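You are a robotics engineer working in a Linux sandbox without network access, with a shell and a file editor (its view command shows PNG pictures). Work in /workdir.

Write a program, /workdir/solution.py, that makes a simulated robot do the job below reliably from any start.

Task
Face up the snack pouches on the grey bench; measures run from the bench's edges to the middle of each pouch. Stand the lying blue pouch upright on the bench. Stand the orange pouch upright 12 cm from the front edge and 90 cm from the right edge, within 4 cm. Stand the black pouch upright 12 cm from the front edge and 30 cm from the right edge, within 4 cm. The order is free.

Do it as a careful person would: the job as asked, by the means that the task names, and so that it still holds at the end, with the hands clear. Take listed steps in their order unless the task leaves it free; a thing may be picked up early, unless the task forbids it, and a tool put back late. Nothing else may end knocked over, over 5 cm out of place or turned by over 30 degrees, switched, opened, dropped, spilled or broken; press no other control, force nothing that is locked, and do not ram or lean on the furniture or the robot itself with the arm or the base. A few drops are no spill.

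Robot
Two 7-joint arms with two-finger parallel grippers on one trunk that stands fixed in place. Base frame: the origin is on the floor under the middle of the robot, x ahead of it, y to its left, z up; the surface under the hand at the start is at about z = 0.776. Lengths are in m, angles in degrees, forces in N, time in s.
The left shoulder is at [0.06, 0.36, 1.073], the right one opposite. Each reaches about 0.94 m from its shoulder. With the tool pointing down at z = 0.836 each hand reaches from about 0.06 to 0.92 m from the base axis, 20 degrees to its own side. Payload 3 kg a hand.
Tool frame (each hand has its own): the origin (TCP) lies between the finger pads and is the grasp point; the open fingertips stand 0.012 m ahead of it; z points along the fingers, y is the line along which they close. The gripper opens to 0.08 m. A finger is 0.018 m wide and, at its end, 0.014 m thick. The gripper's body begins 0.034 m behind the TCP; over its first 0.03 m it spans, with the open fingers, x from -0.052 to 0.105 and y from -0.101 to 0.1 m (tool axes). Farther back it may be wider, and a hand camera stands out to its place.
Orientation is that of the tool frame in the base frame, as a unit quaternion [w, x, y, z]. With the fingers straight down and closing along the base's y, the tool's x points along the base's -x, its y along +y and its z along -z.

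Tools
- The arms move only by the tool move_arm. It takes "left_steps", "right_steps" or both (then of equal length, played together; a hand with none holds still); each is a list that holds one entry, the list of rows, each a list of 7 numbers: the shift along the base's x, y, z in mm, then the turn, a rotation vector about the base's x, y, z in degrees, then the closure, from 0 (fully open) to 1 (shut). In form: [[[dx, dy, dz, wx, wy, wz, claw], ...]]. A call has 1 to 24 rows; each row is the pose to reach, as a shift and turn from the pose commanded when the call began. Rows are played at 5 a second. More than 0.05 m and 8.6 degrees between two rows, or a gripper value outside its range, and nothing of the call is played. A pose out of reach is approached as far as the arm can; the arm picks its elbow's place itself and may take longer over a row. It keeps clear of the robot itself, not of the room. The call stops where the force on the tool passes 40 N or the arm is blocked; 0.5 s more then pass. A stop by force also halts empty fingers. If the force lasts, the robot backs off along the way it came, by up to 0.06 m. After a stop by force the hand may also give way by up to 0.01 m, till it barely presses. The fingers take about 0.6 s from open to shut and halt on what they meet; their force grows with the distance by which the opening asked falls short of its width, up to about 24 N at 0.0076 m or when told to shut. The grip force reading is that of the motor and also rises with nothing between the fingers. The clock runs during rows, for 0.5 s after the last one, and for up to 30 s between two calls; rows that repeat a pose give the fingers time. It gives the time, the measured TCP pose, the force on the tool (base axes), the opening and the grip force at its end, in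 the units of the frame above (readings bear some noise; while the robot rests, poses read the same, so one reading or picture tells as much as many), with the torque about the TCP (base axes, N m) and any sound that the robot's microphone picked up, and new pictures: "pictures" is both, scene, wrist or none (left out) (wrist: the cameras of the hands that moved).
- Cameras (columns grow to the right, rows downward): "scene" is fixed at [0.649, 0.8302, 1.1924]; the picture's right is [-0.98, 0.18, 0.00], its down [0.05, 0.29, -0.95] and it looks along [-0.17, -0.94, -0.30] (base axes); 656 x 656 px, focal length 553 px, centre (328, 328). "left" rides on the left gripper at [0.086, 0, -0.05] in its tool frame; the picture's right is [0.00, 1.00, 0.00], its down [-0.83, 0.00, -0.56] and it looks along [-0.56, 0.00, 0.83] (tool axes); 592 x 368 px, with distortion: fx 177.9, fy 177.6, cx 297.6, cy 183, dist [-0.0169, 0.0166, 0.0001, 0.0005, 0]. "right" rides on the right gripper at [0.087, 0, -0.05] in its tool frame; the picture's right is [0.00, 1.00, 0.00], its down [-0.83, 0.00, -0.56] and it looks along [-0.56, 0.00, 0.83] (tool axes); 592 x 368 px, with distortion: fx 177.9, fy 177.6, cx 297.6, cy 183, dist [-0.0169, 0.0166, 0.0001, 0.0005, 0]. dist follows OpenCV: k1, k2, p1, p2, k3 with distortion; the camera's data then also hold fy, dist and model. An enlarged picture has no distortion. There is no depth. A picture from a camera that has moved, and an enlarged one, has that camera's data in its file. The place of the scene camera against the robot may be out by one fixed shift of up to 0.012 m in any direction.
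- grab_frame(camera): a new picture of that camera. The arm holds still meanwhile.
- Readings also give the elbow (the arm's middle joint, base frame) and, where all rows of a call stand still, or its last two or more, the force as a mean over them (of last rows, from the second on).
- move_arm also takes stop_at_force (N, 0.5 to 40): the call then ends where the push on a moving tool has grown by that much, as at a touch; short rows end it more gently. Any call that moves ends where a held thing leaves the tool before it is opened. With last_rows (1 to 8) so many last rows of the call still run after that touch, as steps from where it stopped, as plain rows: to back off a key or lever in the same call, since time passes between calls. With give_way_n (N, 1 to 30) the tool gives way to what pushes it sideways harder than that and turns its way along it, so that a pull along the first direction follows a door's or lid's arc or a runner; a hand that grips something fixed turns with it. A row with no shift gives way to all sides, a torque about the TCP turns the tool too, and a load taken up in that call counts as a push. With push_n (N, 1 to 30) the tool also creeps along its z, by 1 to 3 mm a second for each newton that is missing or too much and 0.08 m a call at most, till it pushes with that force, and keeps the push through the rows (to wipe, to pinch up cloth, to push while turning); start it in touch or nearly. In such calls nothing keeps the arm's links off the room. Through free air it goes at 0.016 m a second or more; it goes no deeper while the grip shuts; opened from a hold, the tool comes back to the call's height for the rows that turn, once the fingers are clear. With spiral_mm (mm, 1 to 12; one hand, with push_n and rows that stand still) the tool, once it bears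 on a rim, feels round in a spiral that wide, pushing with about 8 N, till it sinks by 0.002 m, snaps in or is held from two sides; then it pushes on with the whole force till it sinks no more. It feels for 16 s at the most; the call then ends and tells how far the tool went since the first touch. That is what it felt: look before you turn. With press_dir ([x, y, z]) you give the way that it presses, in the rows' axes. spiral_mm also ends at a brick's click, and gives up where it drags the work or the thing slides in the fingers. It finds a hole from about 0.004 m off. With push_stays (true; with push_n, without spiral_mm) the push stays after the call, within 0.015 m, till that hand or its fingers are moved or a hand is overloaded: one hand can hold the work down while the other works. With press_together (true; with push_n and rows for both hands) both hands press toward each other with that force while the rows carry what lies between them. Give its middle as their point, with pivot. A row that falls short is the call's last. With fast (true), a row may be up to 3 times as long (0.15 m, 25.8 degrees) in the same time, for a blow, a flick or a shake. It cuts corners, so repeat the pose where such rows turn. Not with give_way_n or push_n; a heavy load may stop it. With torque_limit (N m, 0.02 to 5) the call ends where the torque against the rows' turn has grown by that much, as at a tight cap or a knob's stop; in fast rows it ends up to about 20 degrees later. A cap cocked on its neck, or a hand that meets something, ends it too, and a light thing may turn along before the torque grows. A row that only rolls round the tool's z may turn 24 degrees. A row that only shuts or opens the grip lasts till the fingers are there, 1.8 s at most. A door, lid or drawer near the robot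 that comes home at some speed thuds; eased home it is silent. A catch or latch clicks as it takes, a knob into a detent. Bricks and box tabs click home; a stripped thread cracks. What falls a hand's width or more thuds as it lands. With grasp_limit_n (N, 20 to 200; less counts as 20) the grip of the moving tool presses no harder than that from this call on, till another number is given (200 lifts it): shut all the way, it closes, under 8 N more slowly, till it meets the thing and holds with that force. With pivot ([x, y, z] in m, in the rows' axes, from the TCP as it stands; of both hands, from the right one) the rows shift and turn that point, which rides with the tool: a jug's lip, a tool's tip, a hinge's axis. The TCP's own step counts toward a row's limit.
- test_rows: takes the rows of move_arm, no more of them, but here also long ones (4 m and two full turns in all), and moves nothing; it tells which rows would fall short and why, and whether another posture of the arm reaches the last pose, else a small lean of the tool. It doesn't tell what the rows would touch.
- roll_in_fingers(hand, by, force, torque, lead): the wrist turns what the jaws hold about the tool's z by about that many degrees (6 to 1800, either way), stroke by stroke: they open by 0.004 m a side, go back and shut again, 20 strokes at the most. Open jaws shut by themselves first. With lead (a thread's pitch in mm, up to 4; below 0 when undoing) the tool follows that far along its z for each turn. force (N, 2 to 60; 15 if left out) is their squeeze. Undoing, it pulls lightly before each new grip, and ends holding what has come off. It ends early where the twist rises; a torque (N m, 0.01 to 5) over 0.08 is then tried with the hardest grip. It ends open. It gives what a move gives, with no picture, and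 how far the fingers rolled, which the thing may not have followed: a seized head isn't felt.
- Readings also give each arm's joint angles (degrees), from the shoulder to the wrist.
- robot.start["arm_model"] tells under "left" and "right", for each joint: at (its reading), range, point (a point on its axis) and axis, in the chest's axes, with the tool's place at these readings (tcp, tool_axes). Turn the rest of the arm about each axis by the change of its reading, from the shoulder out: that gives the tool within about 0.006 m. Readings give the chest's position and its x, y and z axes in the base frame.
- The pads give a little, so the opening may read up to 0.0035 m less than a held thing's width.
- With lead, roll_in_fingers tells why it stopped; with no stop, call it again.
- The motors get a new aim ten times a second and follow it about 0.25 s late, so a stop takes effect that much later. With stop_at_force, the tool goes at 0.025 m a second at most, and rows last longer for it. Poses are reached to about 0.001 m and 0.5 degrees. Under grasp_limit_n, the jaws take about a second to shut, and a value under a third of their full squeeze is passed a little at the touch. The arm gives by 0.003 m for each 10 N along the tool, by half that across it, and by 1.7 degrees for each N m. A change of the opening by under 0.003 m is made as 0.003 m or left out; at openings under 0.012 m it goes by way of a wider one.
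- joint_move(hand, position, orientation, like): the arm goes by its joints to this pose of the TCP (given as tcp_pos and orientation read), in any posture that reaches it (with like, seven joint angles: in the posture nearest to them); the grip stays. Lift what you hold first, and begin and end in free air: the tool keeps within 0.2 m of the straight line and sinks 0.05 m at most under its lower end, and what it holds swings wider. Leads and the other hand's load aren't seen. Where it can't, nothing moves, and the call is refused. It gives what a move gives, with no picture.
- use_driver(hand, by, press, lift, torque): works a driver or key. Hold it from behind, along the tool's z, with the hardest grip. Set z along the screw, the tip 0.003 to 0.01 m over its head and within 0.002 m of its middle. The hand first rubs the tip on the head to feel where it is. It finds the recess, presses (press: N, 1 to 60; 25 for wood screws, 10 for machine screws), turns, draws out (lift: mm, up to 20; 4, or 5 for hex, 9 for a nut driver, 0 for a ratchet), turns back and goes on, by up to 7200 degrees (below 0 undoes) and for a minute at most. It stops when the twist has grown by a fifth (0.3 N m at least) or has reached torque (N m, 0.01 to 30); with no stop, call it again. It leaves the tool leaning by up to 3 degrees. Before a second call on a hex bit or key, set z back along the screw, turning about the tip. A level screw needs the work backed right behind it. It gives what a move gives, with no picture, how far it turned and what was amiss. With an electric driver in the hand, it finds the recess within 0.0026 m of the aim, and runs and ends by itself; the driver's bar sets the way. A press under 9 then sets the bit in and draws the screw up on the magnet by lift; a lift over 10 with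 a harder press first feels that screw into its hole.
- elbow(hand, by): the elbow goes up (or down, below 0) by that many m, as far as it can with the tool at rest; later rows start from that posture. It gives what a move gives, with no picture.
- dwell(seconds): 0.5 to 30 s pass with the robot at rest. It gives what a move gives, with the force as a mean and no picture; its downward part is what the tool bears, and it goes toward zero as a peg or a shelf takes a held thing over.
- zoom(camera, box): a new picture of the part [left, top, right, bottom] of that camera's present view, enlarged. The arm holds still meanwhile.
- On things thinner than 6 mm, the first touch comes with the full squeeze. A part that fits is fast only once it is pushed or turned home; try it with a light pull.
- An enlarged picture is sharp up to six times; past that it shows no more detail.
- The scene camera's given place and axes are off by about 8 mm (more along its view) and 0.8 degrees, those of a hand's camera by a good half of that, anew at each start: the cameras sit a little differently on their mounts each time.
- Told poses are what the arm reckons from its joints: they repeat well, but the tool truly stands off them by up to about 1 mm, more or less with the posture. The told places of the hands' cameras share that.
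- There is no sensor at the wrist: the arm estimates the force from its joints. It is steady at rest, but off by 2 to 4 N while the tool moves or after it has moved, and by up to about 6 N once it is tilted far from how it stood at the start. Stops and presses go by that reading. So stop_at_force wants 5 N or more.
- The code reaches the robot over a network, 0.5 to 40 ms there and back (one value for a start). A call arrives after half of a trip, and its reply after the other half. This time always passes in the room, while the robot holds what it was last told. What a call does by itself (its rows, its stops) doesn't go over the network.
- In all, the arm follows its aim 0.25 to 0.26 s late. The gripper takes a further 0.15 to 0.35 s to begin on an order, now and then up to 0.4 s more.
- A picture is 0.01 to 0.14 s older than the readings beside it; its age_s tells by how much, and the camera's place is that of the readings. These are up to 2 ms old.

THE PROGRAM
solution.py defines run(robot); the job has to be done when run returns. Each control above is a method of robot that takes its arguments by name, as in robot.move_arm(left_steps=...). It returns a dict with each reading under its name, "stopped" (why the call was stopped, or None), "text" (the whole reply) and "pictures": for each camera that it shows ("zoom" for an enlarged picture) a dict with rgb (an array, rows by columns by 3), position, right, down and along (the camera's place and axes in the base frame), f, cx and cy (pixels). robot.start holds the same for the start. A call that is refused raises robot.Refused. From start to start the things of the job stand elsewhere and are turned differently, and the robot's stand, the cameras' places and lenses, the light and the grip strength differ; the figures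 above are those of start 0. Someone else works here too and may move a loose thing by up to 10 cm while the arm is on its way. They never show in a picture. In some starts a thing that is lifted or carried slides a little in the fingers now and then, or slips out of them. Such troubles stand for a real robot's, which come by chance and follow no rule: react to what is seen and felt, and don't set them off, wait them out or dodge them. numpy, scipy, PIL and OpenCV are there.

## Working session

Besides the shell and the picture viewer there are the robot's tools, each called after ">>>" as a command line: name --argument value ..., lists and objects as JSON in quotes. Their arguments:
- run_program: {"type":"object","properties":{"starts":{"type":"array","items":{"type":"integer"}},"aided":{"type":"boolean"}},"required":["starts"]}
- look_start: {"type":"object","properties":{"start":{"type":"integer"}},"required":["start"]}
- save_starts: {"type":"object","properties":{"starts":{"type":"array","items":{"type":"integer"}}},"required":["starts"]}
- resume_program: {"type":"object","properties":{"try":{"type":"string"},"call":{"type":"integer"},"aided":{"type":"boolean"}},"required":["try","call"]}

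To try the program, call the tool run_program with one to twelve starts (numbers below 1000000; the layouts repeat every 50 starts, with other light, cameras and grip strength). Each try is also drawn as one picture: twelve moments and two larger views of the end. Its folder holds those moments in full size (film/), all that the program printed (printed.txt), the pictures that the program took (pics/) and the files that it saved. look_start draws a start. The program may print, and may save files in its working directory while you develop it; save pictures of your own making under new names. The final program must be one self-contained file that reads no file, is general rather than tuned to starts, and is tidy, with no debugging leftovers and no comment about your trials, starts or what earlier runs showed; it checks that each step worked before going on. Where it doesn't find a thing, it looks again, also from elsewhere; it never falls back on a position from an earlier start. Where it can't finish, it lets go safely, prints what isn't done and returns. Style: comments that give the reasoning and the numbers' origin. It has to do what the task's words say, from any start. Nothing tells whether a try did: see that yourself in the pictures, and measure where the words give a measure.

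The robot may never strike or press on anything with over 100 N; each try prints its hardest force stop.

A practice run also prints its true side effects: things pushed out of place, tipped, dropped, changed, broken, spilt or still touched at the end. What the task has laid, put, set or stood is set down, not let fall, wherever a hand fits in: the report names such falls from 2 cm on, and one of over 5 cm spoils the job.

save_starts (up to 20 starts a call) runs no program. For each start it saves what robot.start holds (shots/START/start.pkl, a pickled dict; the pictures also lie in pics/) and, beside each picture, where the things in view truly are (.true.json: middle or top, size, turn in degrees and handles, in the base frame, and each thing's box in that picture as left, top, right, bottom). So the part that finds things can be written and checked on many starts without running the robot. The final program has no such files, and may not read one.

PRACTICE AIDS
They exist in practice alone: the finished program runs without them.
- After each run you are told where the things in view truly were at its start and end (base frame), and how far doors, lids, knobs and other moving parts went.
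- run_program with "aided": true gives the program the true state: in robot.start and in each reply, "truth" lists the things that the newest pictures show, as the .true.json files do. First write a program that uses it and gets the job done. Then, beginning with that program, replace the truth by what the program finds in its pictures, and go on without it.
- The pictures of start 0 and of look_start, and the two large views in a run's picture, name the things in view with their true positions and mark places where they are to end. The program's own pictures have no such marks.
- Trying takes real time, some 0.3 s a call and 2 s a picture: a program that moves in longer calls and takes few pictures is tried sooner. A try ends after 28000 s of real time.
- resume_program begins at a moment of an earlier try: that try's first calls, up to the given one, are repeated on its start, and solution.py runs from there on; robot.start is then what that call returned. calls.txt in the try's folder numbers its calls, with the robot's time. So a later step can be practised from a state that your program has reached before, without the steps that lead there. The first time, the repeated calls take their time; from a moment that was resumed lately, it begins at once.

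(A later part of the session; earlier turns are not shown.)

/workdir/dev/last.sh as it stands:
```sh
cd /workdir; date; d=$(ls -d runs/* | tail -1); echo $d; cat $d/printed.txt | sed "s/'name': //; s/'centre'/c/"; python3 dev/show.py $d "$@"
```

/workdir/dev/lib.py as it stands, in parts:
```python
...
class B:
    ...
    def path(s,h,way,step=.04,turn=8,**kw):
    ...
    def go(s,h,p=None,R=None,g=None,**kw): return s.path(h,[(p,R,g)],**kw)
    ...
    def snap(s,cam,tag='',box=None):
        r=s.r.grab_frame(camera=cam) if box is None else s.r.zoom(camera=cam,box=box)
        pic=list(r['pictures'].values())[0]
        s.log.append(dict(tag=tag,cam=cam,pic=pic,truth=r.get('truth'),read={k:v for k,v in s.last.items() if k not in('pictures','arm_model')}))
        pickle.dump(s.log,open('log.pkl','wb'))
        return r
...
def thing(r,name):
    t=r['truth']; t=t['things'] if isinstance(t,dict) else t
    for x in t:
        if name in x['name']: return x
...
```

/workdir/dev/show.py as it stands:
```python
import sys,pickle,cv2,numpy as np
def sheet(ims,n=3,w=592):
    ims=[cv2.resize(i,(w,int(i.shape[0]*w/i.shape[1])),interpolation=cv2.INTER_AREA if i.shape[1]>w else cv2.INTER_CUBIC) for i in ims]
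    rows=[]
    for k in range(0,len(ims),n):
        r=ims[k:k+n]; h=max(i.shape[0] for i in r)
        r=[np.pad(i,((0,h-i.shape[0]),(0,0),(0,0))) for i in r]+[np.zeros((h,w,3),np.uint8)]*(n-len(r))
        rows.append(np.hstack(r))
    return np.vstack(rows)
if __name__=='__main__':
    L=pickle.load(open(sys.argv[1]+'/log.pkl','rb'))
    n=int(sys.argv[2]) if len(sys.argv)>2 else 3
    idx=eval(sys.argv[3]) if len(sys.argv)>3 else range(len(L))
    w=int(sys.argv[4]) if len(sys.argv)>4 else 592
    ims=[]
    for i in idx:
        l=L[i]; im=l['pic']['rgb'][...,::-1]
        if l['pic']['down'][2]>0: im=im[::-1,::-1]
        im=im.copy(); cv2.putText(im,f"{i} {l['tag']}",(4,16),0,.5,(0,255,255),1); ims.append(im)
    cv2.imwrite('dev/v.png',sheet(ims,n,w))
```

View /workdir/runs/012_start0/film.png

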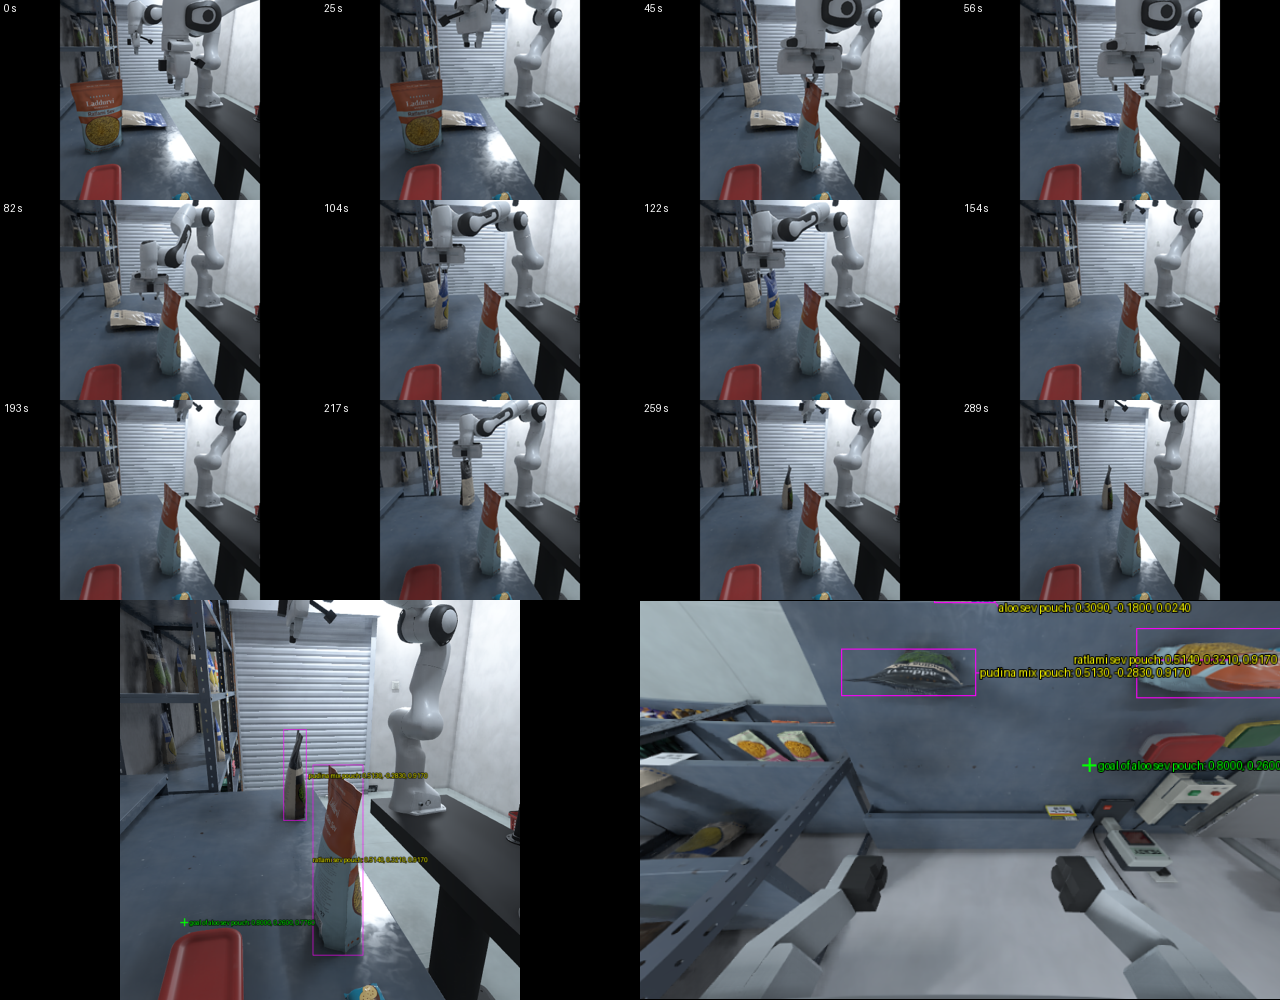

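```bash
cd /workdir; cut -c1-250 runs/012_start0/events.txt | sed -E 's/ q \[[^]]*\]//' | awk '/stand_up/{f=1} f' | sed -E 's/\| (ratl|pudi)[^|]*//g; s/(ratl|pudi) \[[^|]*//g' | head -110
```

```text
  63.2 > stand_up
  80.0     r [0.537, -0.019, 1.139, 90.324, -0.0, -0.162] F [-1.3, -0.7, -0.7] w 0.0559 0.0  aloo [0.599, -0.02, 0.814] top 0.852 
  81.9     r [0.538, -0.02, 0.922, 89.838, 0.243, -0.081] F [-0.4, -1.1, 0.0] w 0.0559 0.0  aloo [0.599, -0.02, 0.814] top 0.852 
  81.9 look 6 right aloo [0.599, -0.02, 0.814] top 0.852 
  81.9 find blue face down [0.598, -0.034] 179 fit 0.85 sc 0.815
  84.5     r [0.638, -0.035, 0.876, 89.109, -0.163, 0.161] F [-0.4, -0.6, 0.3] w 0.0559 0.1  aloo [0.599, -0.02, 0.814] top 0.852 
  86.4     r [0.638, -0.035, 0.854, 88.541, -0.322, -0.166] F [-1.1, -0.9, 1.6] w 0.0559 0.1 stopped in row 3 (right hand): the force on the tool changed by as much as was asked; the  aloo [0.597, -0.02, 0.8] top 0.848
  86.4 look 7 right aloo [0.597, -0.02, 0.8] top 0.848 
  86.4 find blue face down [0.598, -0.024] -178 fit 0.52 sc 0.579
  90.5     r [0.519, -0.014, 0.854, 90.0, -0.243, -0.081] F [3.0, -1.2, 2.7] w 0.0566 1.1  aloo [0.483, 0.003, 0.799] top 0.849 
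  92.0     r [0.424, -0.014, 0.922, 90.162, 0.405, 0.08] F [-0.1, -0.3, 0.2] w 0.0559 0.1  aloo [0.482, 0.003, 0.799] top 0.848 
  92.0 look 8 right aloo [0.482, 0.003, 0.799] top 0.848 
  92.0 find blue face down [0.482, -0.012] 176 fit 0.80 sc 0.710
  95.8     r [0.317, 0.0, 0.787, 85.346, -54.755, -0.203] F [-0.2, 1.6, 1.4] w 0.0559 0.1  aloo [0.482, 0.003, 0.799] top 0.848 
  98.3     r [0.366, -0.002, 0.788, 85.886, -55.121, -0.125] F [-0.9, 3.1, 0.0] w 0.0562 0.6  aloo [0.482, 0.003, 0.799] top 0.848 
  98.3 > pinch
  99.7     r [0.367, -0.002, 0.789, 85.704, -55.187, -0.3] F [1.7, 2.7, 2.0] w 0.0019 23.7  aloo [0.48, 0.003, 0.8] top 0.848 
 103.8     r [0.658, -0.024, 1.068, 86.19, -0.078, -0.084] F [-0.6, -1.0, -3.9] w 0.0019 24.6  aloo [0.674, -0.021, 0.926] top 1.075 
 103.8 > set_down
 104.6     r [0.658, -0.025, 1.064, 86.112, -0.24, -0.089] F [-1.5, -0.4, -2.6] w 0.0019 23.9  aloo [0.648, -0.017, 0.923] top 1.07 
 105.3     r [0.658, -0.025, 1.061, 86.19, 0.313, 0.335] F [-2.1, -0.6, -3.2] w 0.0019 24.2  aloo [0.649, -0.018, 0.922] top 1.069 
 106.0     r [0.657, -0.024, 1.056, 86.19, -0.246, 0.073] F [-2.1, -1.3, -1.4] w 0.0019 23.7  aloo [0.648, -0.017, 0.92] top 1.068 
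 106.8     r [0.658, -0.024, 1.052, 86.19, -0.146, -0.491] F [-2.6, -1.1, -1.5] w 0.0019 24.6  aloo [0.648, -0.017, 0.92] top 1.068 
 107.5     r [0.658, -0.024, 1.048, 86.19, -0.084, 0.078] F [-2.0, -0.7, -0.5] w 0.0019 23.9  aloo [0.646, -0.017, 0.919] top 1.067 
 108.3     r [0.658, -0.025, 1.044, 86.19, -0.084, 0.078] F [-1.8, -0.8, -0.2] w 0.0019 23.9  aloo [0.646, -0.018, 0.917] top 1.064 
 108.3 > let_go
 109.4     r [0.658, -0.025, 1.043, 86.19, -0.084, 0.078] F [-0.7, -0.7, 0.6] w 0.0159 0.0  aloo [0.633, -0.025, 0.917] top 1.06 
 110.4     r [0.658, -0.025, 1.043, 86.19, -0.084, 0.078] F [-0.7, -0.6, 0.7] w 0.04 0.0  aloo [0.63, -0.024, 0.916] top 1.058 
 111.5     r [0.658, -0.025, 1.043, 86.19, -0.084, 0.078] F [-0.7, -0.6, 0.7] w 0.0799 0.2  aloo [0.629, -0.024, 0.916] top 1.057 
 112.3     r [0.659, -0.025, 1.048, 86.19, -0.084, 0.078] F [-1.6, 0.1, -2.2] w 0.0799 0.1  aloo [0.628, -0.024, 0.916] top 1.057 
 113.0     r [0.658, -0.025, 1.055, 86.19, -0.246, 0.073] F [-0.5, 0.5, -2.6] w 0.0795 0.1  aloo [0.627, -0.023, 0.917] top 1.065 
 113.8     r [0.659, -0.024, 1.062, 86.19, 0.162, 0.005] F [-0.4, 0.5, -4.9] w 0.0795 0.1  aloo [0.62, -0.026, 0.919] top 1.071 
 114.7     r [0.658, -0.024, 1.046, 86.19, 0.0, 0.0] F [-1.8, -0.4, 2.2] w 0.0799 0.0  aloo [0.614, -0.026, 0.916] top 1.057 
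 116.2     r [0.657, -0.025, 1.045, 86.19, 0.246, -0.073] F [-2.3, -0.4, -0.1] w 0.0241 0.7  aloo [0.625, -0.027, 0.916] top 1.06 
 117.8     r [0.658, -0.025, 1.046, 86.112, 0.084, -0.078] F [-1.8, 0.2, 1.0] w 0.0799 0.1  aloo [0.614, -0.027, 0.916] top 1.058 
 118.5     r [0.658, -0.024, 1.047, 86.112, 0.084, -0.078] F [-1.6, -0.4, 0.6] w 0.0799 0.1  aloo [0.615, -0.026, 0.916] top 1.059 
 119.4     r [0.659, -0.025, 1.054, 86.112, -0.34, 0.475] F [-0.7, -0.6, -0.7] w 0.0799 0.1  aloo [0.616, -0.027, 0.917] top 1.065 
 120.2     r [0.659, -0.025, 1.063, 86.112, -0.324, -0.011] F [-0.7, -1.3, -3.6] w 0.0799 0.1  aloo [0.615, -0.025, 0.919] top 1.072 
 121.1     r [0.658, -0.024, 1.046, 86.112, 0.005, -0.162] F [-1.7, -0.8, 2.3] w 0.0799 0.1  aloo [0.613, -0.025, 0.916] top 1.057 
 122.4     r [0.658, -0.024, 1.046, 86.597, 0.245, -0.074] F [-1.1, -0.9, 1.3] w 0.0244 0.6  aloo [0.625, -0.025, 0.916] top 1.063 
 124.0     r [0.657, -0.025, 1.045, 86.676, 0.245, -0.074] F [-1.2, -0.7, 1.1] w 0.0799 0.2  aloo [0.614, -0.024, 0.916] top 1.059 
 124.7     r [0.659, -0.025, 1.046, 86.19, -0.162, -0.005] F [-2.3, -0.1, -0.2] w 0.0799 0.2  aloo [0.615, -0.024, 0.916] top 1.059 
 125.6     r [0.658, -0.025, 1.055, 86.19, -0.324, -0.011] F [-0.9, -0.3, -3.0] w 0.0799 0.1  aloo [0.616, -0.024, 0.918] top 1.065 
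 126.7     r [0.658, -0.024, 1.045, 85.788, 0.228, 0.414] F [-1.9, -0.9, 1.9] w 0.0799 0.3  aloo [0.614, -0.024, 0.916] top 1.059 
 128.0     r [0.658, -0.024, 1.045, 85.788, -0.012, 0.324] F [-1.3, -0.9, 1.1] w 0.0244 0.3  aloo [0.624, -0.025, 0.916] top 1.061 
 129.4     r [0.658, -0.024, 1.044, 85.866, 0.144, 0.492] F [-1.1, -0.9, 1.4] w 0.0799 0.0  aloo [0.615, -0.024, 0.916] top 1.058 
 129.4 > survey
 130.1     l [0.4, 0.25, 1.33, 0.0, -0.229, -8.139] F [-1.3, 0.5, 0.3] w 0.0795 0.0  aloo [0.615, -0.024, 0.916] top 1.059 
 135.1     r [0.4, -0.25, 1.329, 0.0, -0.229, -8.375] F [-0.7, -0.9, -5.6] w 0.0799 0.0  aloo [0.412, -0.207, 1.186] top 1.336 
 135.1 look 9 left aloo [0.413, -0.207, 1.187] top 1.336 
 135.1 look 10 right aloo [0.413, -0.209, 1.184] top 1.338 
 135.1 find orange standing [0.518, 0.321] 178 fit 0.37 sc 0.048
 135.1 find blue standing [0.667, -0.259] 43 fit 0.26 sc 0.028
 135.1 find black standing [0.766, -0.381] -32 fit 0.57 sc 0.078
 135.1 > next_plan
 135.1 > reaches
 135.1 < reaches True
 135.1 < next_plan ('right', 'blue', np.float64(0.255), np.float64(-0.46), [0.667, -0.259, 1.028, -47.108, 0.0, -0.0], [0.645, 0.015, 1.078, 90.0, 0.0, -0.0])
 135.1 > carry
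 148.7     r [0.667, -0.26, 1.091, -47.029, 0.315, 0.137] F [-1.0, 0.2, -0.4] w 0.0799 0.0  aloo [0.309, -0.18, 0.024] top 0.073 
 148.7 confirm blue standing [0.847, -0.439] 38 fit -1.27 sc -0.025
 148.7 look 11 left aloo [0.309, -0.18, 0.024] top 0.073 
 148.7 confirm blue standing [0.847, -0.439] 38 fit -1.27 sc -0.025
 148.7 SETBACK carry the blue pouch has been moved
 148.7 > recover
 150.3     r [0.667, -0.26, 1.09, -47.029, 0.256, -0.014] F [-0.6, 0.3, -0.9] w 0.0799 0.0  aloo [0.309, -0.18, 0.024] top 0.073 
 150.3 > survey
 151.0     l [0.4, 0.25, 1.33, -0.115, 0.352, -7.567] F [-0.7, 1.6, -0.9] w 0.0795 0.1  aloo [0.309, -0.18, 0.024] top 0.073 
 154.4     r [0.4, -0.25, 1.329, 0.115, -0.122, -7.681] F [0.6, 0.9, -0.5] w 0.0799 0.0  aloo [0.309, -0.18, 0.024] top 0.073 
 154.4 look 12 left aloo [0.309, -0.18, 0.024] top 0.073 
 154.4 look 13 right aloo [0.309, -0.18, 0.024] top 0.073 
 154.4 find orange standing [0.518, 0.321] 178 fit 0.55 sc 0.071
 154.4 find None
 154.4 find black standing [0.761, -0.375] -30 fit 0.76 sc 0.104
 166.2     l [0.48, 0.151, 1.37, 0.0, -0.115, -8.024] F [-1.8, 2.1, -0.5] w 0.0795 0.2  aloo [0.309, -0.18, 0.024] top 0.073 
 167.6     r [0.481, -0.35, 1.371, 0.0, 0.115, -7.796] F [-0.5, 1.2, -0.8] w 0.0799 0.0  aloo [0.309, -0.18, 0.024] top 0.073 
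 167.6 look 14 left aloo [0.309, -0.18, 0.024] top 0.073 
 167.6 look 15 right aloo [0.309, -0.18, 0.024] top 0.073 
 167.6 find orange standing [0.518, 0.321] 178 fit 0.48 sc 0.035
 167.6 find None
 167.6 find black standing [0.76, -0.375] -30 fit 0.74 sc 0.102
 177.2     l [0.34, 0.349, 1.329, -0.23, 0.017, -8.375] F [-2.2, 1.4, -0.8] w 0.0795 0.0  aloo [0.309, -0.18, 0.024] top 0.073 
 179.1     r [0.339, -0.15, 1.33, -0.345, -0.205, -8.262] F [-1.7, -0.4, -0.6] w 0.0799 0.1  aloo [0.309, -0.18, 0.024] top 0.073 
 179.1 look 16 left aloo [0.309, -0.18, 0.024] top 0.073 
 179.1 look 17 right aloo [0.309, -0.18, 0.024] top 0.073 
 179.1 find orange standing [0.518, 0.321] 178 fit 0.52 sc 0.080
 179.1 find None
 179.1 find black standing [0.761, -0.378] -28 fit 0.76 sc 0.083
 192.6     l [0.52, 0.3, 1.331, 0.0, 0.229, -7.681] F [-2.6, 1.3, 0.0] w 0.0795 0.0  aloo [0.309, -0.18, 0.024] top 0.073 
 194.2     r [0.521, -0.201, 1.33, 0.344, 0.435, -7.911] F [-1.2, -0.1, -0.8] w 0.0799 0.0  aloo [0.309, -0.18, 0.024] top 0.073 
 194.2 look 18 left aloo [0.309, -0.18, 0.024] top 0.073 
 194.2 look 19 right aloo [0.309, -0.18, 0.024] top 0.073 
 194.2 find orange standing [0.518, 0.324] 178 fit 0.45 sc 0.042
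 194.2 find None
 194.2 find black standing [0.76, -0.375] -32 fit 0.77 sc 0.113
 194.2 > next_plan
 194.2 > reaches
 194.2 < reaches True
 194.2 < next_plan ('right', 'black', np.float64(0.117), np.float64(-2.48), [0.76, -0.375, 1.028, 58.012, -0.0, -0.0], [0.515, -0.285, 1.078, -90.0, 0.0, -0.0])
 194.2 > carry
 205.6     r [0.76, -0.375, 1.089, 57.642, -0.211, -0.146] F [-1.6, 0.2, -0.2] w 0.0799 0.1  aloo [0.309, -0.18, 0.024] top 0.073 
 205.6 confirm black standing [0.77, -0.379] -29 fit 0.76 sc 0.036
 205.6 look 20 left aloo [0.309, -0.18, 0.024] top 0.073 
 205.6 confirm black standing [0.772, -0.378] -29 fit 0.76 sc 0.036
 209.3     r [0.759, -0.374, 1.027, 58.054, -0.211, -0.145] F [-1.7, 0.0, 0.5] w 0.0799 0.1  aloo [0.309, -0.18, 0.024] top 0.073 
 209.3 confirm black standing [0.77, -0.379] -29 fit 0.76 sc 0.036
 209.3 look 21 left aloo [0.309, -0.18, 0.024] top 0.073 
 209.3 confirm black standing [0.769, -0.376] -31 fit 0.69 sc 0.034
 209.3 > pinch
 211.6     r [0.759, -0.374, 1.027, 58.054, -0.211, -0.145] F [-1.1, -0.2, 0.1] w 0.0015 23.9  aloo [0.309, -0.18, 0.024] top 0.073 
```

```bash
cd /workdir; ls runs/012_start0/film; grep -n "" runs/012_start0/calls.txt | sed -n '38,66p' | cut -c1-150; python3 - <<'E'
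import cv2,pickle,sys,glob
sys.path.insert(0,'dev')
from show import sheet
L=pickle.load(open('runs/012_start0/log.pkl','rb'))
f=sorted(glob.glob('runs/012_start0/film/*'))
ims=[L[i]['pic']['rgb'][::-1,::-1,::-1].copy() for i in (10,9,8,7)]
for k in (5,6):
    im=cv2.imread(f[k]); h,w=im.shape[:2]; ims.append(im[int(h*.15):int(h*.55),int(w*.08):int(w*.6)])
cv2.imwrite('dev/v.png',sheet(ims,2,800))
E
```

```text
00_0s.png
01_25s.png
02_45s.png
03_56s.png
04_82s.png
05_104s.png
06_122s.png
07_154s.png
08_193s.png
09_217s.png
10_259s.png
11_289s.png
38:38 80.0 s move_arm
39:39 81.9 s move_arm
40:40 82.0 s grab_frame
41:41 84.5 s move_arm
42:42 86.4 s move_arm
43:43 86.5 s grab_frame
44:44 90.5 s move_arm
45:45 92.0 s move_arm
46:46 92.1 s grab_frame
47:47 95.8 s move_arm
48:48 98.3 s move_arm
49:49 99.7 s move_arm
50:50 103.8 s move_arm
51:51 104.6 s move_arm
52:52 105.3 s move_arm
53:53 106.0 s move_arm
54:54 106.8 s move_arm
55:55 107.5 s move_arm
56:56 108.3 s move_arm
57:57 109.4 s move_arm
58:58 110.4 s move_arm
59:59 111.5 s move_arm
60:60 112.3 s move_arm
61:61 113.0 s move_arm
62:62 113.8 s move_arm
63:63 114.7 s move_arm
64:64 116.2 s move_arm
65:65 117.8 s move_arm
66:66 118.5 s move_arm
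```

View /workdir/dev/v.png

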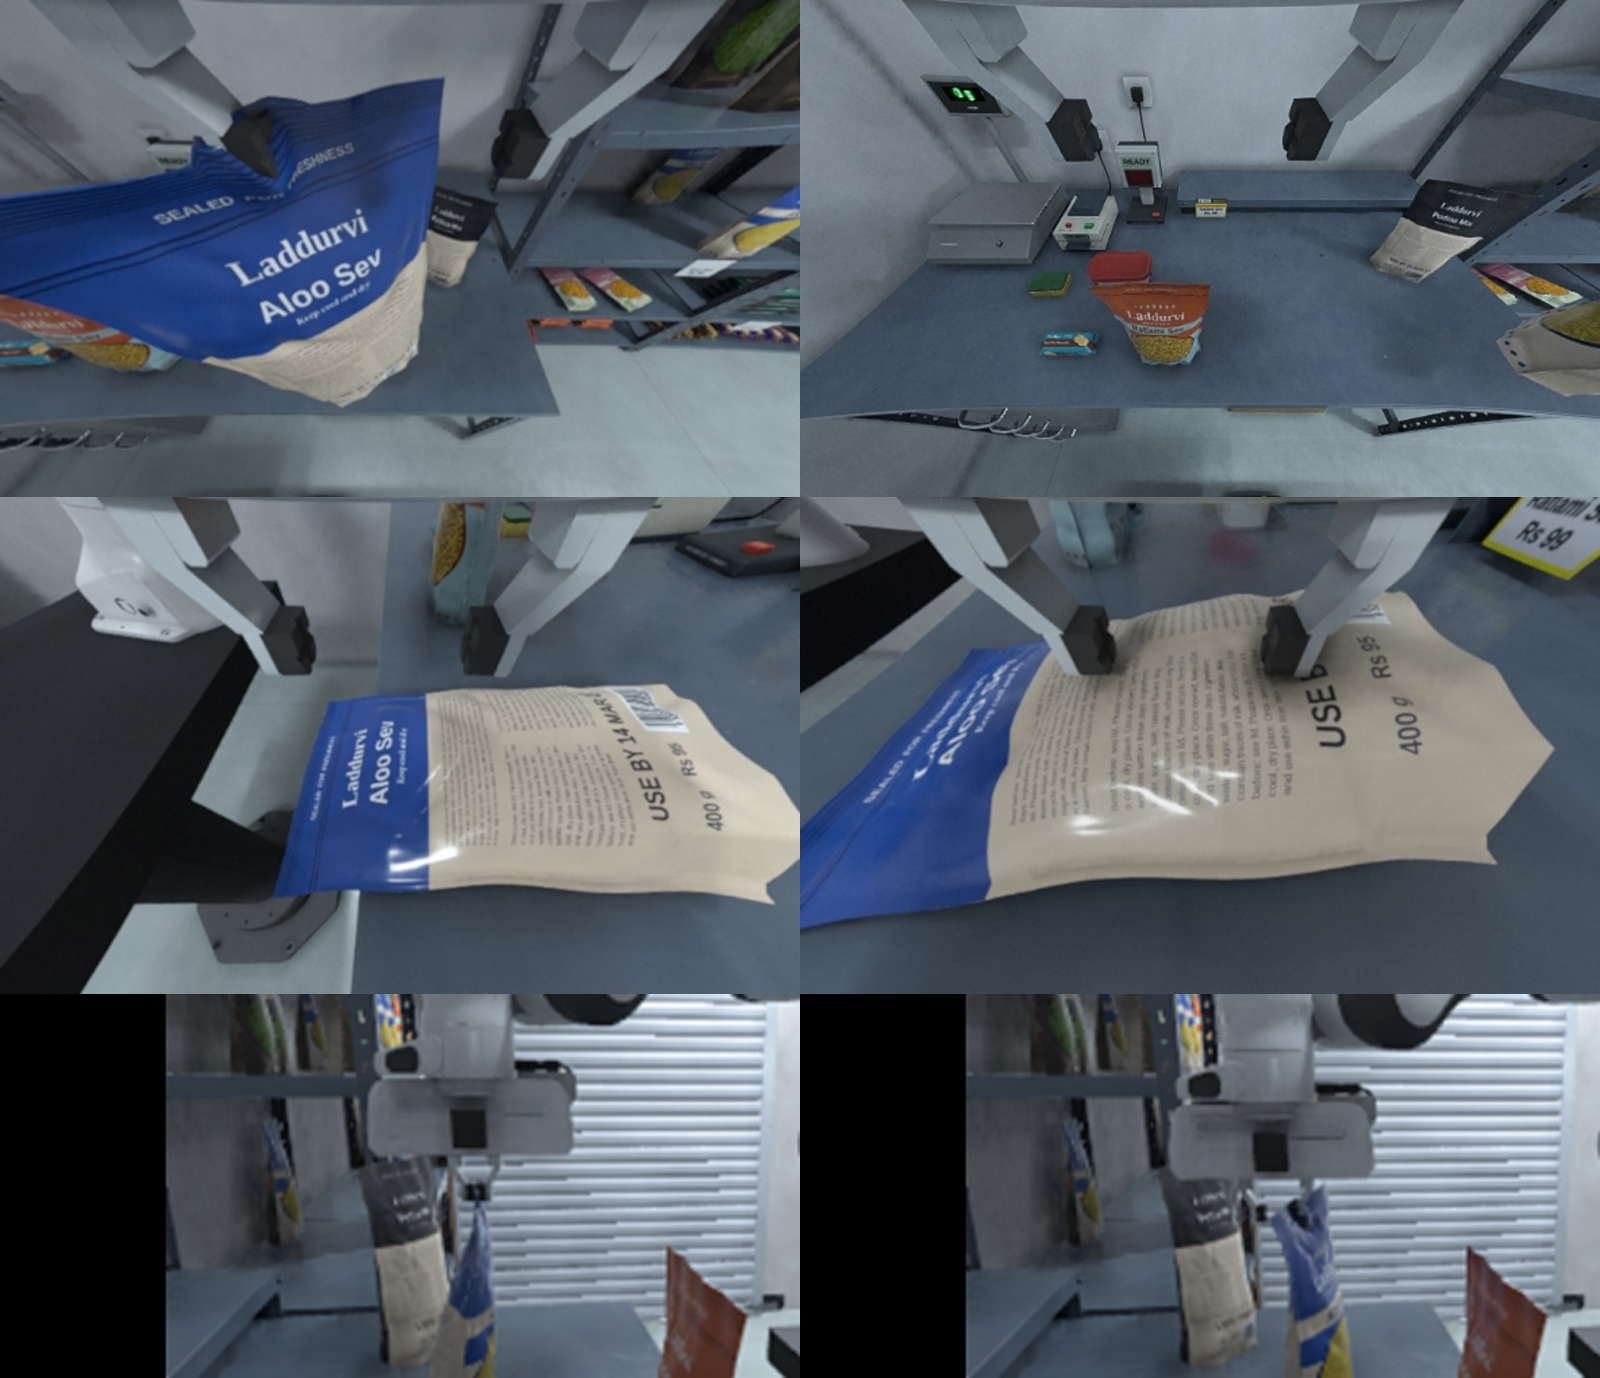

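```bash
cd /workdir; cat > dev/e9.py <<'E'
def run(robot):
    b=B(robot); h='right'
    def rep(tag):
        l=b.last; t=thing(l,'aloo') or {}
        print(f"{tag:10s} {l['t']:.1f}",l[h+'_tcp_pos'],l[h+'_ft_force'],l[h+'_width'],t.get('centre'),t.get('top_z'))
    def z(tag): b.snap(h,tag,box=[150,190,450,368])
    rep('start'); z('shut'); P=b.p[h].copy()
    b.go(h,g=.8); rep('.8'); z('.8')
    b.go(h,g=.5); rep('.5'); z('.5')
    b.go(h,g=0); rep('0'); z('0')
    b.go(h,P+[0,0,-.02],step=.01); rep('down'); z('down')
    b.go(h,P+[-.035,0,-.02],step=.01); rep('away'); z('away')
    b.go(h,P+[-.035,0,.03],step=.01); rep('up'); z('up')
E
cat dev/lib.py dev/e9.py > solution.py
```

```text
(no output)
```

>>> resume_program --try "012_start0" --call 56 --aided true

```text
start 0: the program ran to its end; ended at 116 s after 13 calls; force stops 0; side effects: none; picture: runs/013_start0/film.png
truly, at the start (base frame, m): aloo sev pouch middle [0.599, -0.02, 0.814], turned -90.0 degrees; filling bench top [0.8, 0.26, 0.776], turned -90.0 degrees; ratlami sev pouch middle [0.755, 0.176, 0.917], turned -165.0 degrees; pudina mix pouch middle [0.758, -0.374, 0.917], turned 61.0 degrees; lid middle [0.725, 0.465, 0.835], turned -88.0 degrees; vanilla round pack middle [0.52, 0.55, 0.798], turned -90.0 degrees; food box middle [0.725, 0.465, 0.806], turned -88.0 degrees
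truly, at the end (base frame, m): aloo sev pouch middle [0.628, -0.024, 0.916]; filling bench top [0.8, 0.26, 0.776], turned -90.0 degrees; ratlami sev pouch middle [0.514, 0.321, 0.917]; pudina mix pouch middle [0.758, -0.374, 0.917], turned 61.0 degrees
truly, parts that move: scanner clear key slides from 0 (shut) to 3 (open) mm: -0 at the start, -0 to -0 on the way, -0 at the end
start      108.3 [0.6584, -0.0248, 1.0438] [-1.8, -0.8, -0.2] 0.0019 [0.646, -0.018, 0.917] 1.064
.8         109.5 [0.6578, -0.0246, 1.043] [-1.8, -0.6, 0.7] 0.0159 [0.641, -0.019, 0.917] 1.061
.5         110.7 [0.6579, -0.0247, 1.0431] [-1.4, -0.3, 0.7] 0.04 [0.628, -0.024, 0.916] 1.058
0          112.0 [0.6579, -0.0246, 1.043] [-1.4, -0.3, 0.8] 0.0799 [0.627, -0.024, 0.916] 1.057
down       113.2 [0.658, -0.0245, 1.0231] [-0.6, 0.0, 1.2] 0.0799 [0.629, -0.024, 0.916] 1.057
away       114.5 [0.6232, -0.0245, 1.024] [-0.6, -0.9, -0.6] 0.0799 [0.629, -0.024, 0.916] 1.057
up         116.3 [0.6229, -0.0249, 1.0735] [-1.2, -0.3, -1.8] 0.0799 [0.628, -0.024, 0.916] 1.057
```

```bash
cd /workdir; bash dev/last.sh 3 "range(7)" 600 | head -2
```

```text
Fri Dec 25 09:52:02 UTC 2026
runs/013_start0
```

View /workdir/dev/v.png

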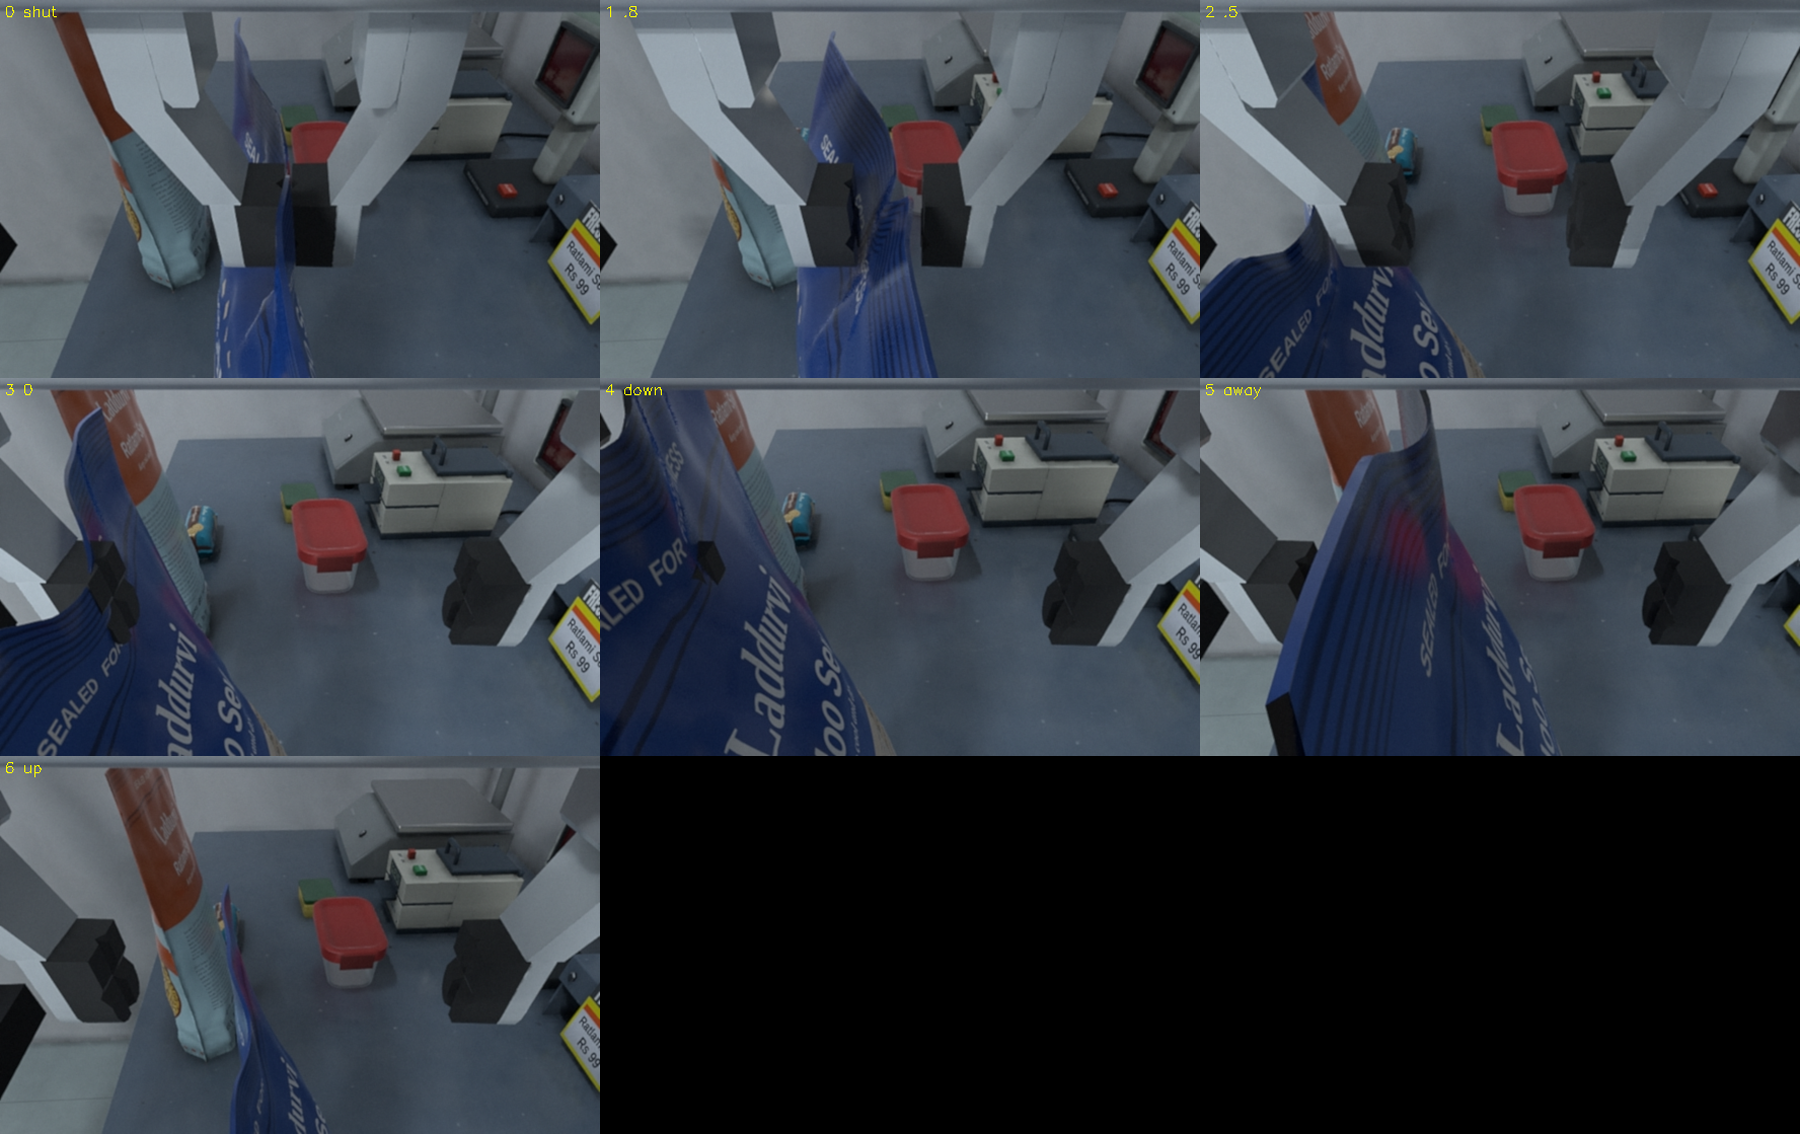

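```bash
cd /workdir; cat > dev/ev.sh <<'E'
# usage: ev.sh DIR name-to-keep
k=${2:-none}
python3 - "$1" "$k" <<'P'
import sys,re
for l in open(sys.argv[1]+'/events.txt'):
    l=l.rstrip()
    if 'reaches' in l or '> next_plan' in l: continue
    t=re.findall(r'((?:aloo|ratl|pudi) \[[^\]]*\] top [\d.]+)',l)
    l=re.sub(r'(?:aloo|ratl|pudi) \[[^\]]*\] top [\d.]+( \| )?','',l)
    if len(sys.argv)<4: l=re.sub(r' q \[[^]]*\]','',l)
    l=re.sub(r'(-?\d+)\.\d+, (-?\d+)\.\d+, (-?\d+)\.\d+\] F',r'\1,\2,\3] F',l).replace('np.float64','').replace(', ',',')
    print(re.sub(r' +',' ',l)[:170],*[x[5:].replace(', ',',') for x in t if x.startswith(sys.argv[2])])
P
E
bash dev/ev.sh runs/012_start0 ratl | sed -n '1,58p'; bash dev/ev.sh runs/012_start0 pudi | awk '$1>209 && $1<250'
```

```text
 0.0 l [0.487,0.264,1.061,0,0,0] F [0.0,0.0,0.0] w 0.0799 0.0  [0.755,0.176,0.917] top 1.059
 0.0 r [0.583,-0.288,1.142,0,0,0] F [0.0,0.0,0.0] w 0.0799 0.1  [0.755,0.176,0.917] top 1.059
 0.0 > survey
 3.2 l [0.401,0.25,1.33,0,-0,-7] F [-1.4,0.9,0.0] w 0.0799 0.1  [0.755,0.176,0.917] top 1.059
 5.4 r [0.4,-0.25,1.33,-0,-0,-7] F [-0.4,0.1,-0.4] w 0.0799 0.0  [0.755,0.176,0.917] top 1.059
 5.4 look 0 left  [0.755,0.176,0.917] top 1.059
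 5.4 look 1 right  [0.755,0.176,0.917] top 1.059
 5.4 > find_corner
 5.4 < find_corner [ 0.39519307 -0.58474257]
 5.4 find orange standing [0.748,0.173] 106 fit 0.58 sc 0.052
 5.4 find blue face down [0.598,-0.021] 179 fit 0.63 sc 0.117
 5.4 find black standing [0.761,-0.373] -30 fit 0.78 sc 0.107
 5.4 < next_plan ('left','orange',(0.673),(-2.03),[0.748,0.173,1.028,-164.046,0.0,0.0],[0.515,0.315,1.078,-90.0,0.0,0.0])
 5.4 > carry
 24.9 l [0.557,0.229,1.192,-164,0,-0] F [-2.0,1.3,-0.9] w 0.0799 0.0  [0.755,0.176,0.917] top 1.059
 27.6 l [0.748,0.172,1.089,-164,-0,0] F [-1.6,1.9,1.1] w 0.0799 0.1  [0.755,0.176,0.917] top 1.059
 27.6 confirm orange standing [0.748,0.179] 104 fit 0.73 sc 0.032
 27.6 look 2 right  [0.755,0.176,0.917] top 1.059
 27.6 confirm orange standing [0.748,0.179] 103 fit 0.74 sc 0.033
 31.1 l [0.748,0.173,1.029,-163,-0,0] F [0.2,0.8,0.8] w 0.0799 0.1  [0.755,0.176,0.917] top 1.059
 31.1 confirm orange standing [0.748,0.179] 104 fit 0.73 sc 0.032
 31.1 look 3 right  [0.755,0.176,0.917] top 1.059
 31.1 confirm orange standing [0.74,0.171] 104 fit 0.64 sc 0.029
 31.1 > pinch
 34.2 l [0.748,0.173,1.028,-163,-0,0] F [0.3,1.0,1.1] w 0.0019 23.7  [0.754,0.176,0.916] top 1.06
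 35.5 l [0.748,0.173,1.077,-164,0,-0] F [-0.8,0.9,-4.6] w 0.0019 23.5  [0.75,0.174,0.952] top 1.098
 40.2 l [0.515,0.315,1.078,-164,-0,-0] F [-0.9,1.1,-3.6] w 0.0015 24.4  [0.519,0.316,0.95] top 1.098
 43.8 l [0.515,0.315,1.078,-89,-0,0] F [-0.4,1.4,-3.6] w 0.0015 23.7  [0.516,0.328,0.948] top 1.095
 43.8 > set_down
 44.5 l [0.515,0.315,1.074,-90,-0,0] F [-1.1,1.3,-3.0] w 0.0015 24.2  [0.516,0.326,0.944] top 1.091
 45.2 l [0.516,0.315,1.07,-89,-0,0] F [-1.5,0.9,-3.5] w 0.0015 23.5  [0.515,0.326,0.94] top 1.087
 46.0 l [0.515,0.315,1.066,-89,-0,0] F [-1.6,0.5,-4.0] w 0.0015 23.8  [0.513,0.326,0.935] top 1.084
 46.8 l [0.516,0.315,1.062,-89,-0,0] F [-0.5,1.1,-3.1] w 0.0015 24.1  [0.516,0.325,0.931] top 1.079
 47.5 l [0.515,0.315,1.057,-89,-0,0] F [-0.9,0.7,-3.7] w 0.0015 24.4  [0.516,0.326,0.926] top 1.075
 48.2 l [0.515,0.316,1.055,-89,-0,0] F [-1.8,0.9,-3.7] w 0.0015 23.8  [0.516,0.327,0.924] top 1.072
 49.0 l [0.515,0.315,1.05,-89,-0,0] F [-0.8,1.4,-2.0] w 0.0015 24.2  [0.515,0.326,0.921] top 1.068
 49.7 l [0.515,0.315,1.046,-89,-0,0] F [-2.0,0.4,-1.2] w 0.0015 23.9  [0.515,0.325,0.918] top 1.064
 50.4 l [0.516,0.316,1.042,-89,-0,0] F [-1.1,0.3,0.0] w 0.0015 23.9  [0.515,0.325,0.917] top 1.063
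 50.4 > let_go
 51.4 l [0.516,0.316,1.041,-89,-0,0] F [-0.6,0.6,0.2] w 0.0155 0.0  [0.514,0.321,0.917] top 1.059
 52.5 l [0.516,0.316,1.041,-89,-0,0] F [-0.5,0.5,0.2] w 0.0396 0.0  [0.514,0.321,0.917] top 1.059
 53.9 l [0.516,0.316,1.041,-89,-0,0] F [-0.4,0.4,0.1] w 0.0795 0.0  [0.514,0.321,0.917] top 1.059
 54.6 l [0.515,0.316,1.046,-89,-0,0] F [-1.0,0.0,0.7] w 0.0795 0.1  [0.514,0.321,0.917] top 1.059
 55.4 l [0.515,0.316,1.054,-89,0,0] F [-1.1,0.9,0.5] w 0.0795 0.0  [0.514,0.321,0.917] top 1.059
 56.1 l [0.516,0.315,1.063,-89,-0,0] F [-1.2,0.7,-0.8] w 0.0795 0.0  [0.514,0.321,0.917] top 1.059
 56.8 l [0.516,0.316,1.071,-89,-0,0] F [-1.4,2.1,0.1] w 0.0795 0.0  [0.514,0.321,0.917] top 1.059
 57.6 l [0.516,0.316,1.08,-89,-0,0] F [-1.6,1.3,-0.4] w 0.0795 0.0  [0.514,0.321,0.917] top 1.059
 58.3 l [0.516,0.315,1.089,-89,0,0] F [-0.2,1.0,1.0] w 0.0795 0.1  [0.514,0.321,0.917] top 1.059
 58.3 > survey
 62.5 l [0.4,0.25,1.33,0,-0,-8] F [0.1,1.2,-0.1] w 0.0795 0.1  [0.514,0.321,0.917] top 1.059
 63.2 r [0.4,-0.25,1.33,-0,0,-7] F [-1.0,-0.9,0.5] w 0.0799 0.2  [0.514,0.321,0.917] top 1.059
 63.2 look 4 left  [0.514,0.321,0.917] top 1.059
 63.2 look 5 right  [0.514,0.321,0.917] top 1.059
 63.2 find orange standing [0.518,0.321] 178 fit 0.54 sc 0.071
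 63.2 find blue face down [0.598,-0.019] -180 fit 0.65 sc 0.121
 63.2 find black standing [0.763,-0.376] -29 fit 0.76 sc 0.105
 63.2 < next_plan ('right','blue',(0.472),(-1.52),[0.638,-0.019,0.852,90.0,-0.0,-0.0],[0.525,-0.015,0.852,90.0,-0.0,-0.0])
 63.2 > stand_up
 209.3 r [0.759,-0.374,1.027,58,-0,-0] F [-1.7,0.0,0.5] w 0.0799 0.1  [0.758,-0.374,0.917] top 1.058
 209.3 confirm black standing [0.77,-0.379] -29 fit 0.76 sc 0.036
 209.3 look 21 left  [0.758,-0.374,0.917] top 1.058
 209.3 confirm black standing [0.769,-0.376] -31 fit 0.69 sc 0.034
 209.3 > pinch
 211.6 r [0.759,-0.374,1.027,58,-0,-0] F [-1.1,-0.2,0.1] w 0.0015 23.9  [0.76,-0.373,0.917] top 1.061
 213.0 r [0.76,-0.375,1.078,58,0,0] F [-1.3,-0.7,-6.5] w 0.0015 24.2  [0.759,-0.374,0.959] top 1.104
 217.3 r [0.515,-0.284,1.078,58,0,0] F [0.5,-0.9,-4.6] w 0.0015 24.1  [0.517,-0.282,0.951] top 1.097
 222.7 r [0.516,-0.284,1.078,-74,-0,-0] F [-1.0,-0.2,-3.9] w 0.0 18.9  [0.515,-0.276,0.947] top 1.097
 224.6 r [0.515,-0.285,1.079,-90,-0,0] F [-2.6,0.0,-4.3] w 0.0 18.9  [0.514,-0.283,0.947] top 1.096
 224.6 > set_down
 225.4 r [0.515,-0.285,1.075,-90,-0,0] F [-2.0,0.2,-3.1] w 0.0 19.3  [0.514,-0.282,0.943] top 1.093
 226.1 r [0.514,-0.285,1.07,-90,-0,0] F [-0.8,-0.5,-3.4] w 0.0 18.7  [0.514,-0.281,0.939] top 1.088
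 226.9 r [0.515,-0.286,1.067,-90,-0,0] F [-0.9,-0.1,-2.5] w 0.0 18.7  [0.515,-0.283,0.935] top 1.084
 227.6 r [0.515,-0.285,1.063,-90,-0,0] F [-0.2,-0.4,-2.8] w 0.0 19.4  [0.516,-0.281,0.931] top 1.079
 228.3 r [0.515,-0.285,1.058,-90,-0,0] F [-0.5,0.3,-3.8] w 0.0 18.7  [0.516,-0.281,0.927] top 1.076
 229.1 r [0.515,-0.285,1.055,-90,-0,0] F [-0.2,-0.5,-3.5] w 0.0 18.5  [0.515,-0.28,0.923] top 1.072
 229.8 r [0.515,-0.286,1.05,-90,-0,0] F [-1.0,0.4,-2.9] w 0.0 18.8  [0.516,-0.281,0.92] top 1.068
 230.6 r [0.514,-0.285,1.048,-90,-0,0] F [-1.0,-0.4,-2.0] w 0.0 18.9  [0.516,-0.281,0.919] top 1.066
 231.3 r [0.515,-0.285,1.043,-90,0,0] F [-1.8,-0.2,0.6] w 0.0 18.8  [0.517,-0.281,0.917] top 1.063
 232.0 r [0.514,-0.286,1.039,-90,-0,0] F [-0.6,-0.4,1.3] w 0.0 18.5  [0.517,-0.281,0.916] top 1.059
 232.0 > let_go
 233.6 r [0.514,-0.286,1.039,-90,-0,0] F [-1.6,-0.2,-0.7] w 0.0159 0.0  [0.515,-0.283,0.917] top 1.06
 234.8 r [0.514,-0.286,1.039,-90,-0,0] F [-1.5,-0.2,-0.7] w 0.04 0.0  [0.513,-0.283,0.917] top 1.059
 236.1 r [0.514,-0.286,1.039,-90,-0,0] F [-1.5,-0.2,-0.6] w 0.0799 0.1  [0.513,-0.283,0.917] top 1.059
 236.8 r [0.514,-0.285,1.04,-90,-0,0] F [-2.0,-0.3,-1.3] w 0.0799 0.0  [0.513,-0.283,0.917] top 1.059
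 237.6 r [0.514,-0.286,1.051,-90,-0,0] F [-1.8,-0.6,-2.4] w 0.0799 0.0  [0.513,-0.283,0.917] top 1.059
 238.3 r [0.514,-0.286,1.061,-90,-0,0] F [-1.4,0.1,-2.1] w 0.0799 0.0  [0.513,-0.283,0.917] top 1.059
 239.1 r [0.514,-0.285,1.07,-90,-0,0] F [-1.8,-0.8,-2.2] w 0.0799 0.0  [0.513,-0.283,0.917] top 1.059
 239.8 r [0.514,-0.285,1.079,-90,-0,0] F [-1.4,-0.7,-1.4] w 0.0799 0.1  [0.513,-0.283,0.917] top 1.059
 240.5 r [0.514,-0.286,1.089,-90,-0,0] F [-1.6,0.2,-2.5] w 0.0799 0.1  [0.513,-0.283,0.917] top 1.059
 240.5 > survey
 242.0 l [0.4,0.25,1.329,0,-0,-8] F [-1.8,1.9,0.2] w 0.0795 0.1  [0.513,-0.283,0.917] top 1.059
 246.2 r [0.4,-0.25,1.33,0,-0,-8] F [-0.9,1.3,-1.1] w 0.0799 0.0  [0.513,-0.283,0.917] top 1.059
 246.2 look 22 left  [0.513,-0.283,0.917] top 1.059
 246.2 look 23 right  [0.513,-0.283,0.917] top 1.059
 246.2 find orange standing [0.518,0.321] 178 fit 0.55 sc 0.072
 246.2 find None
 246.2 find None
```

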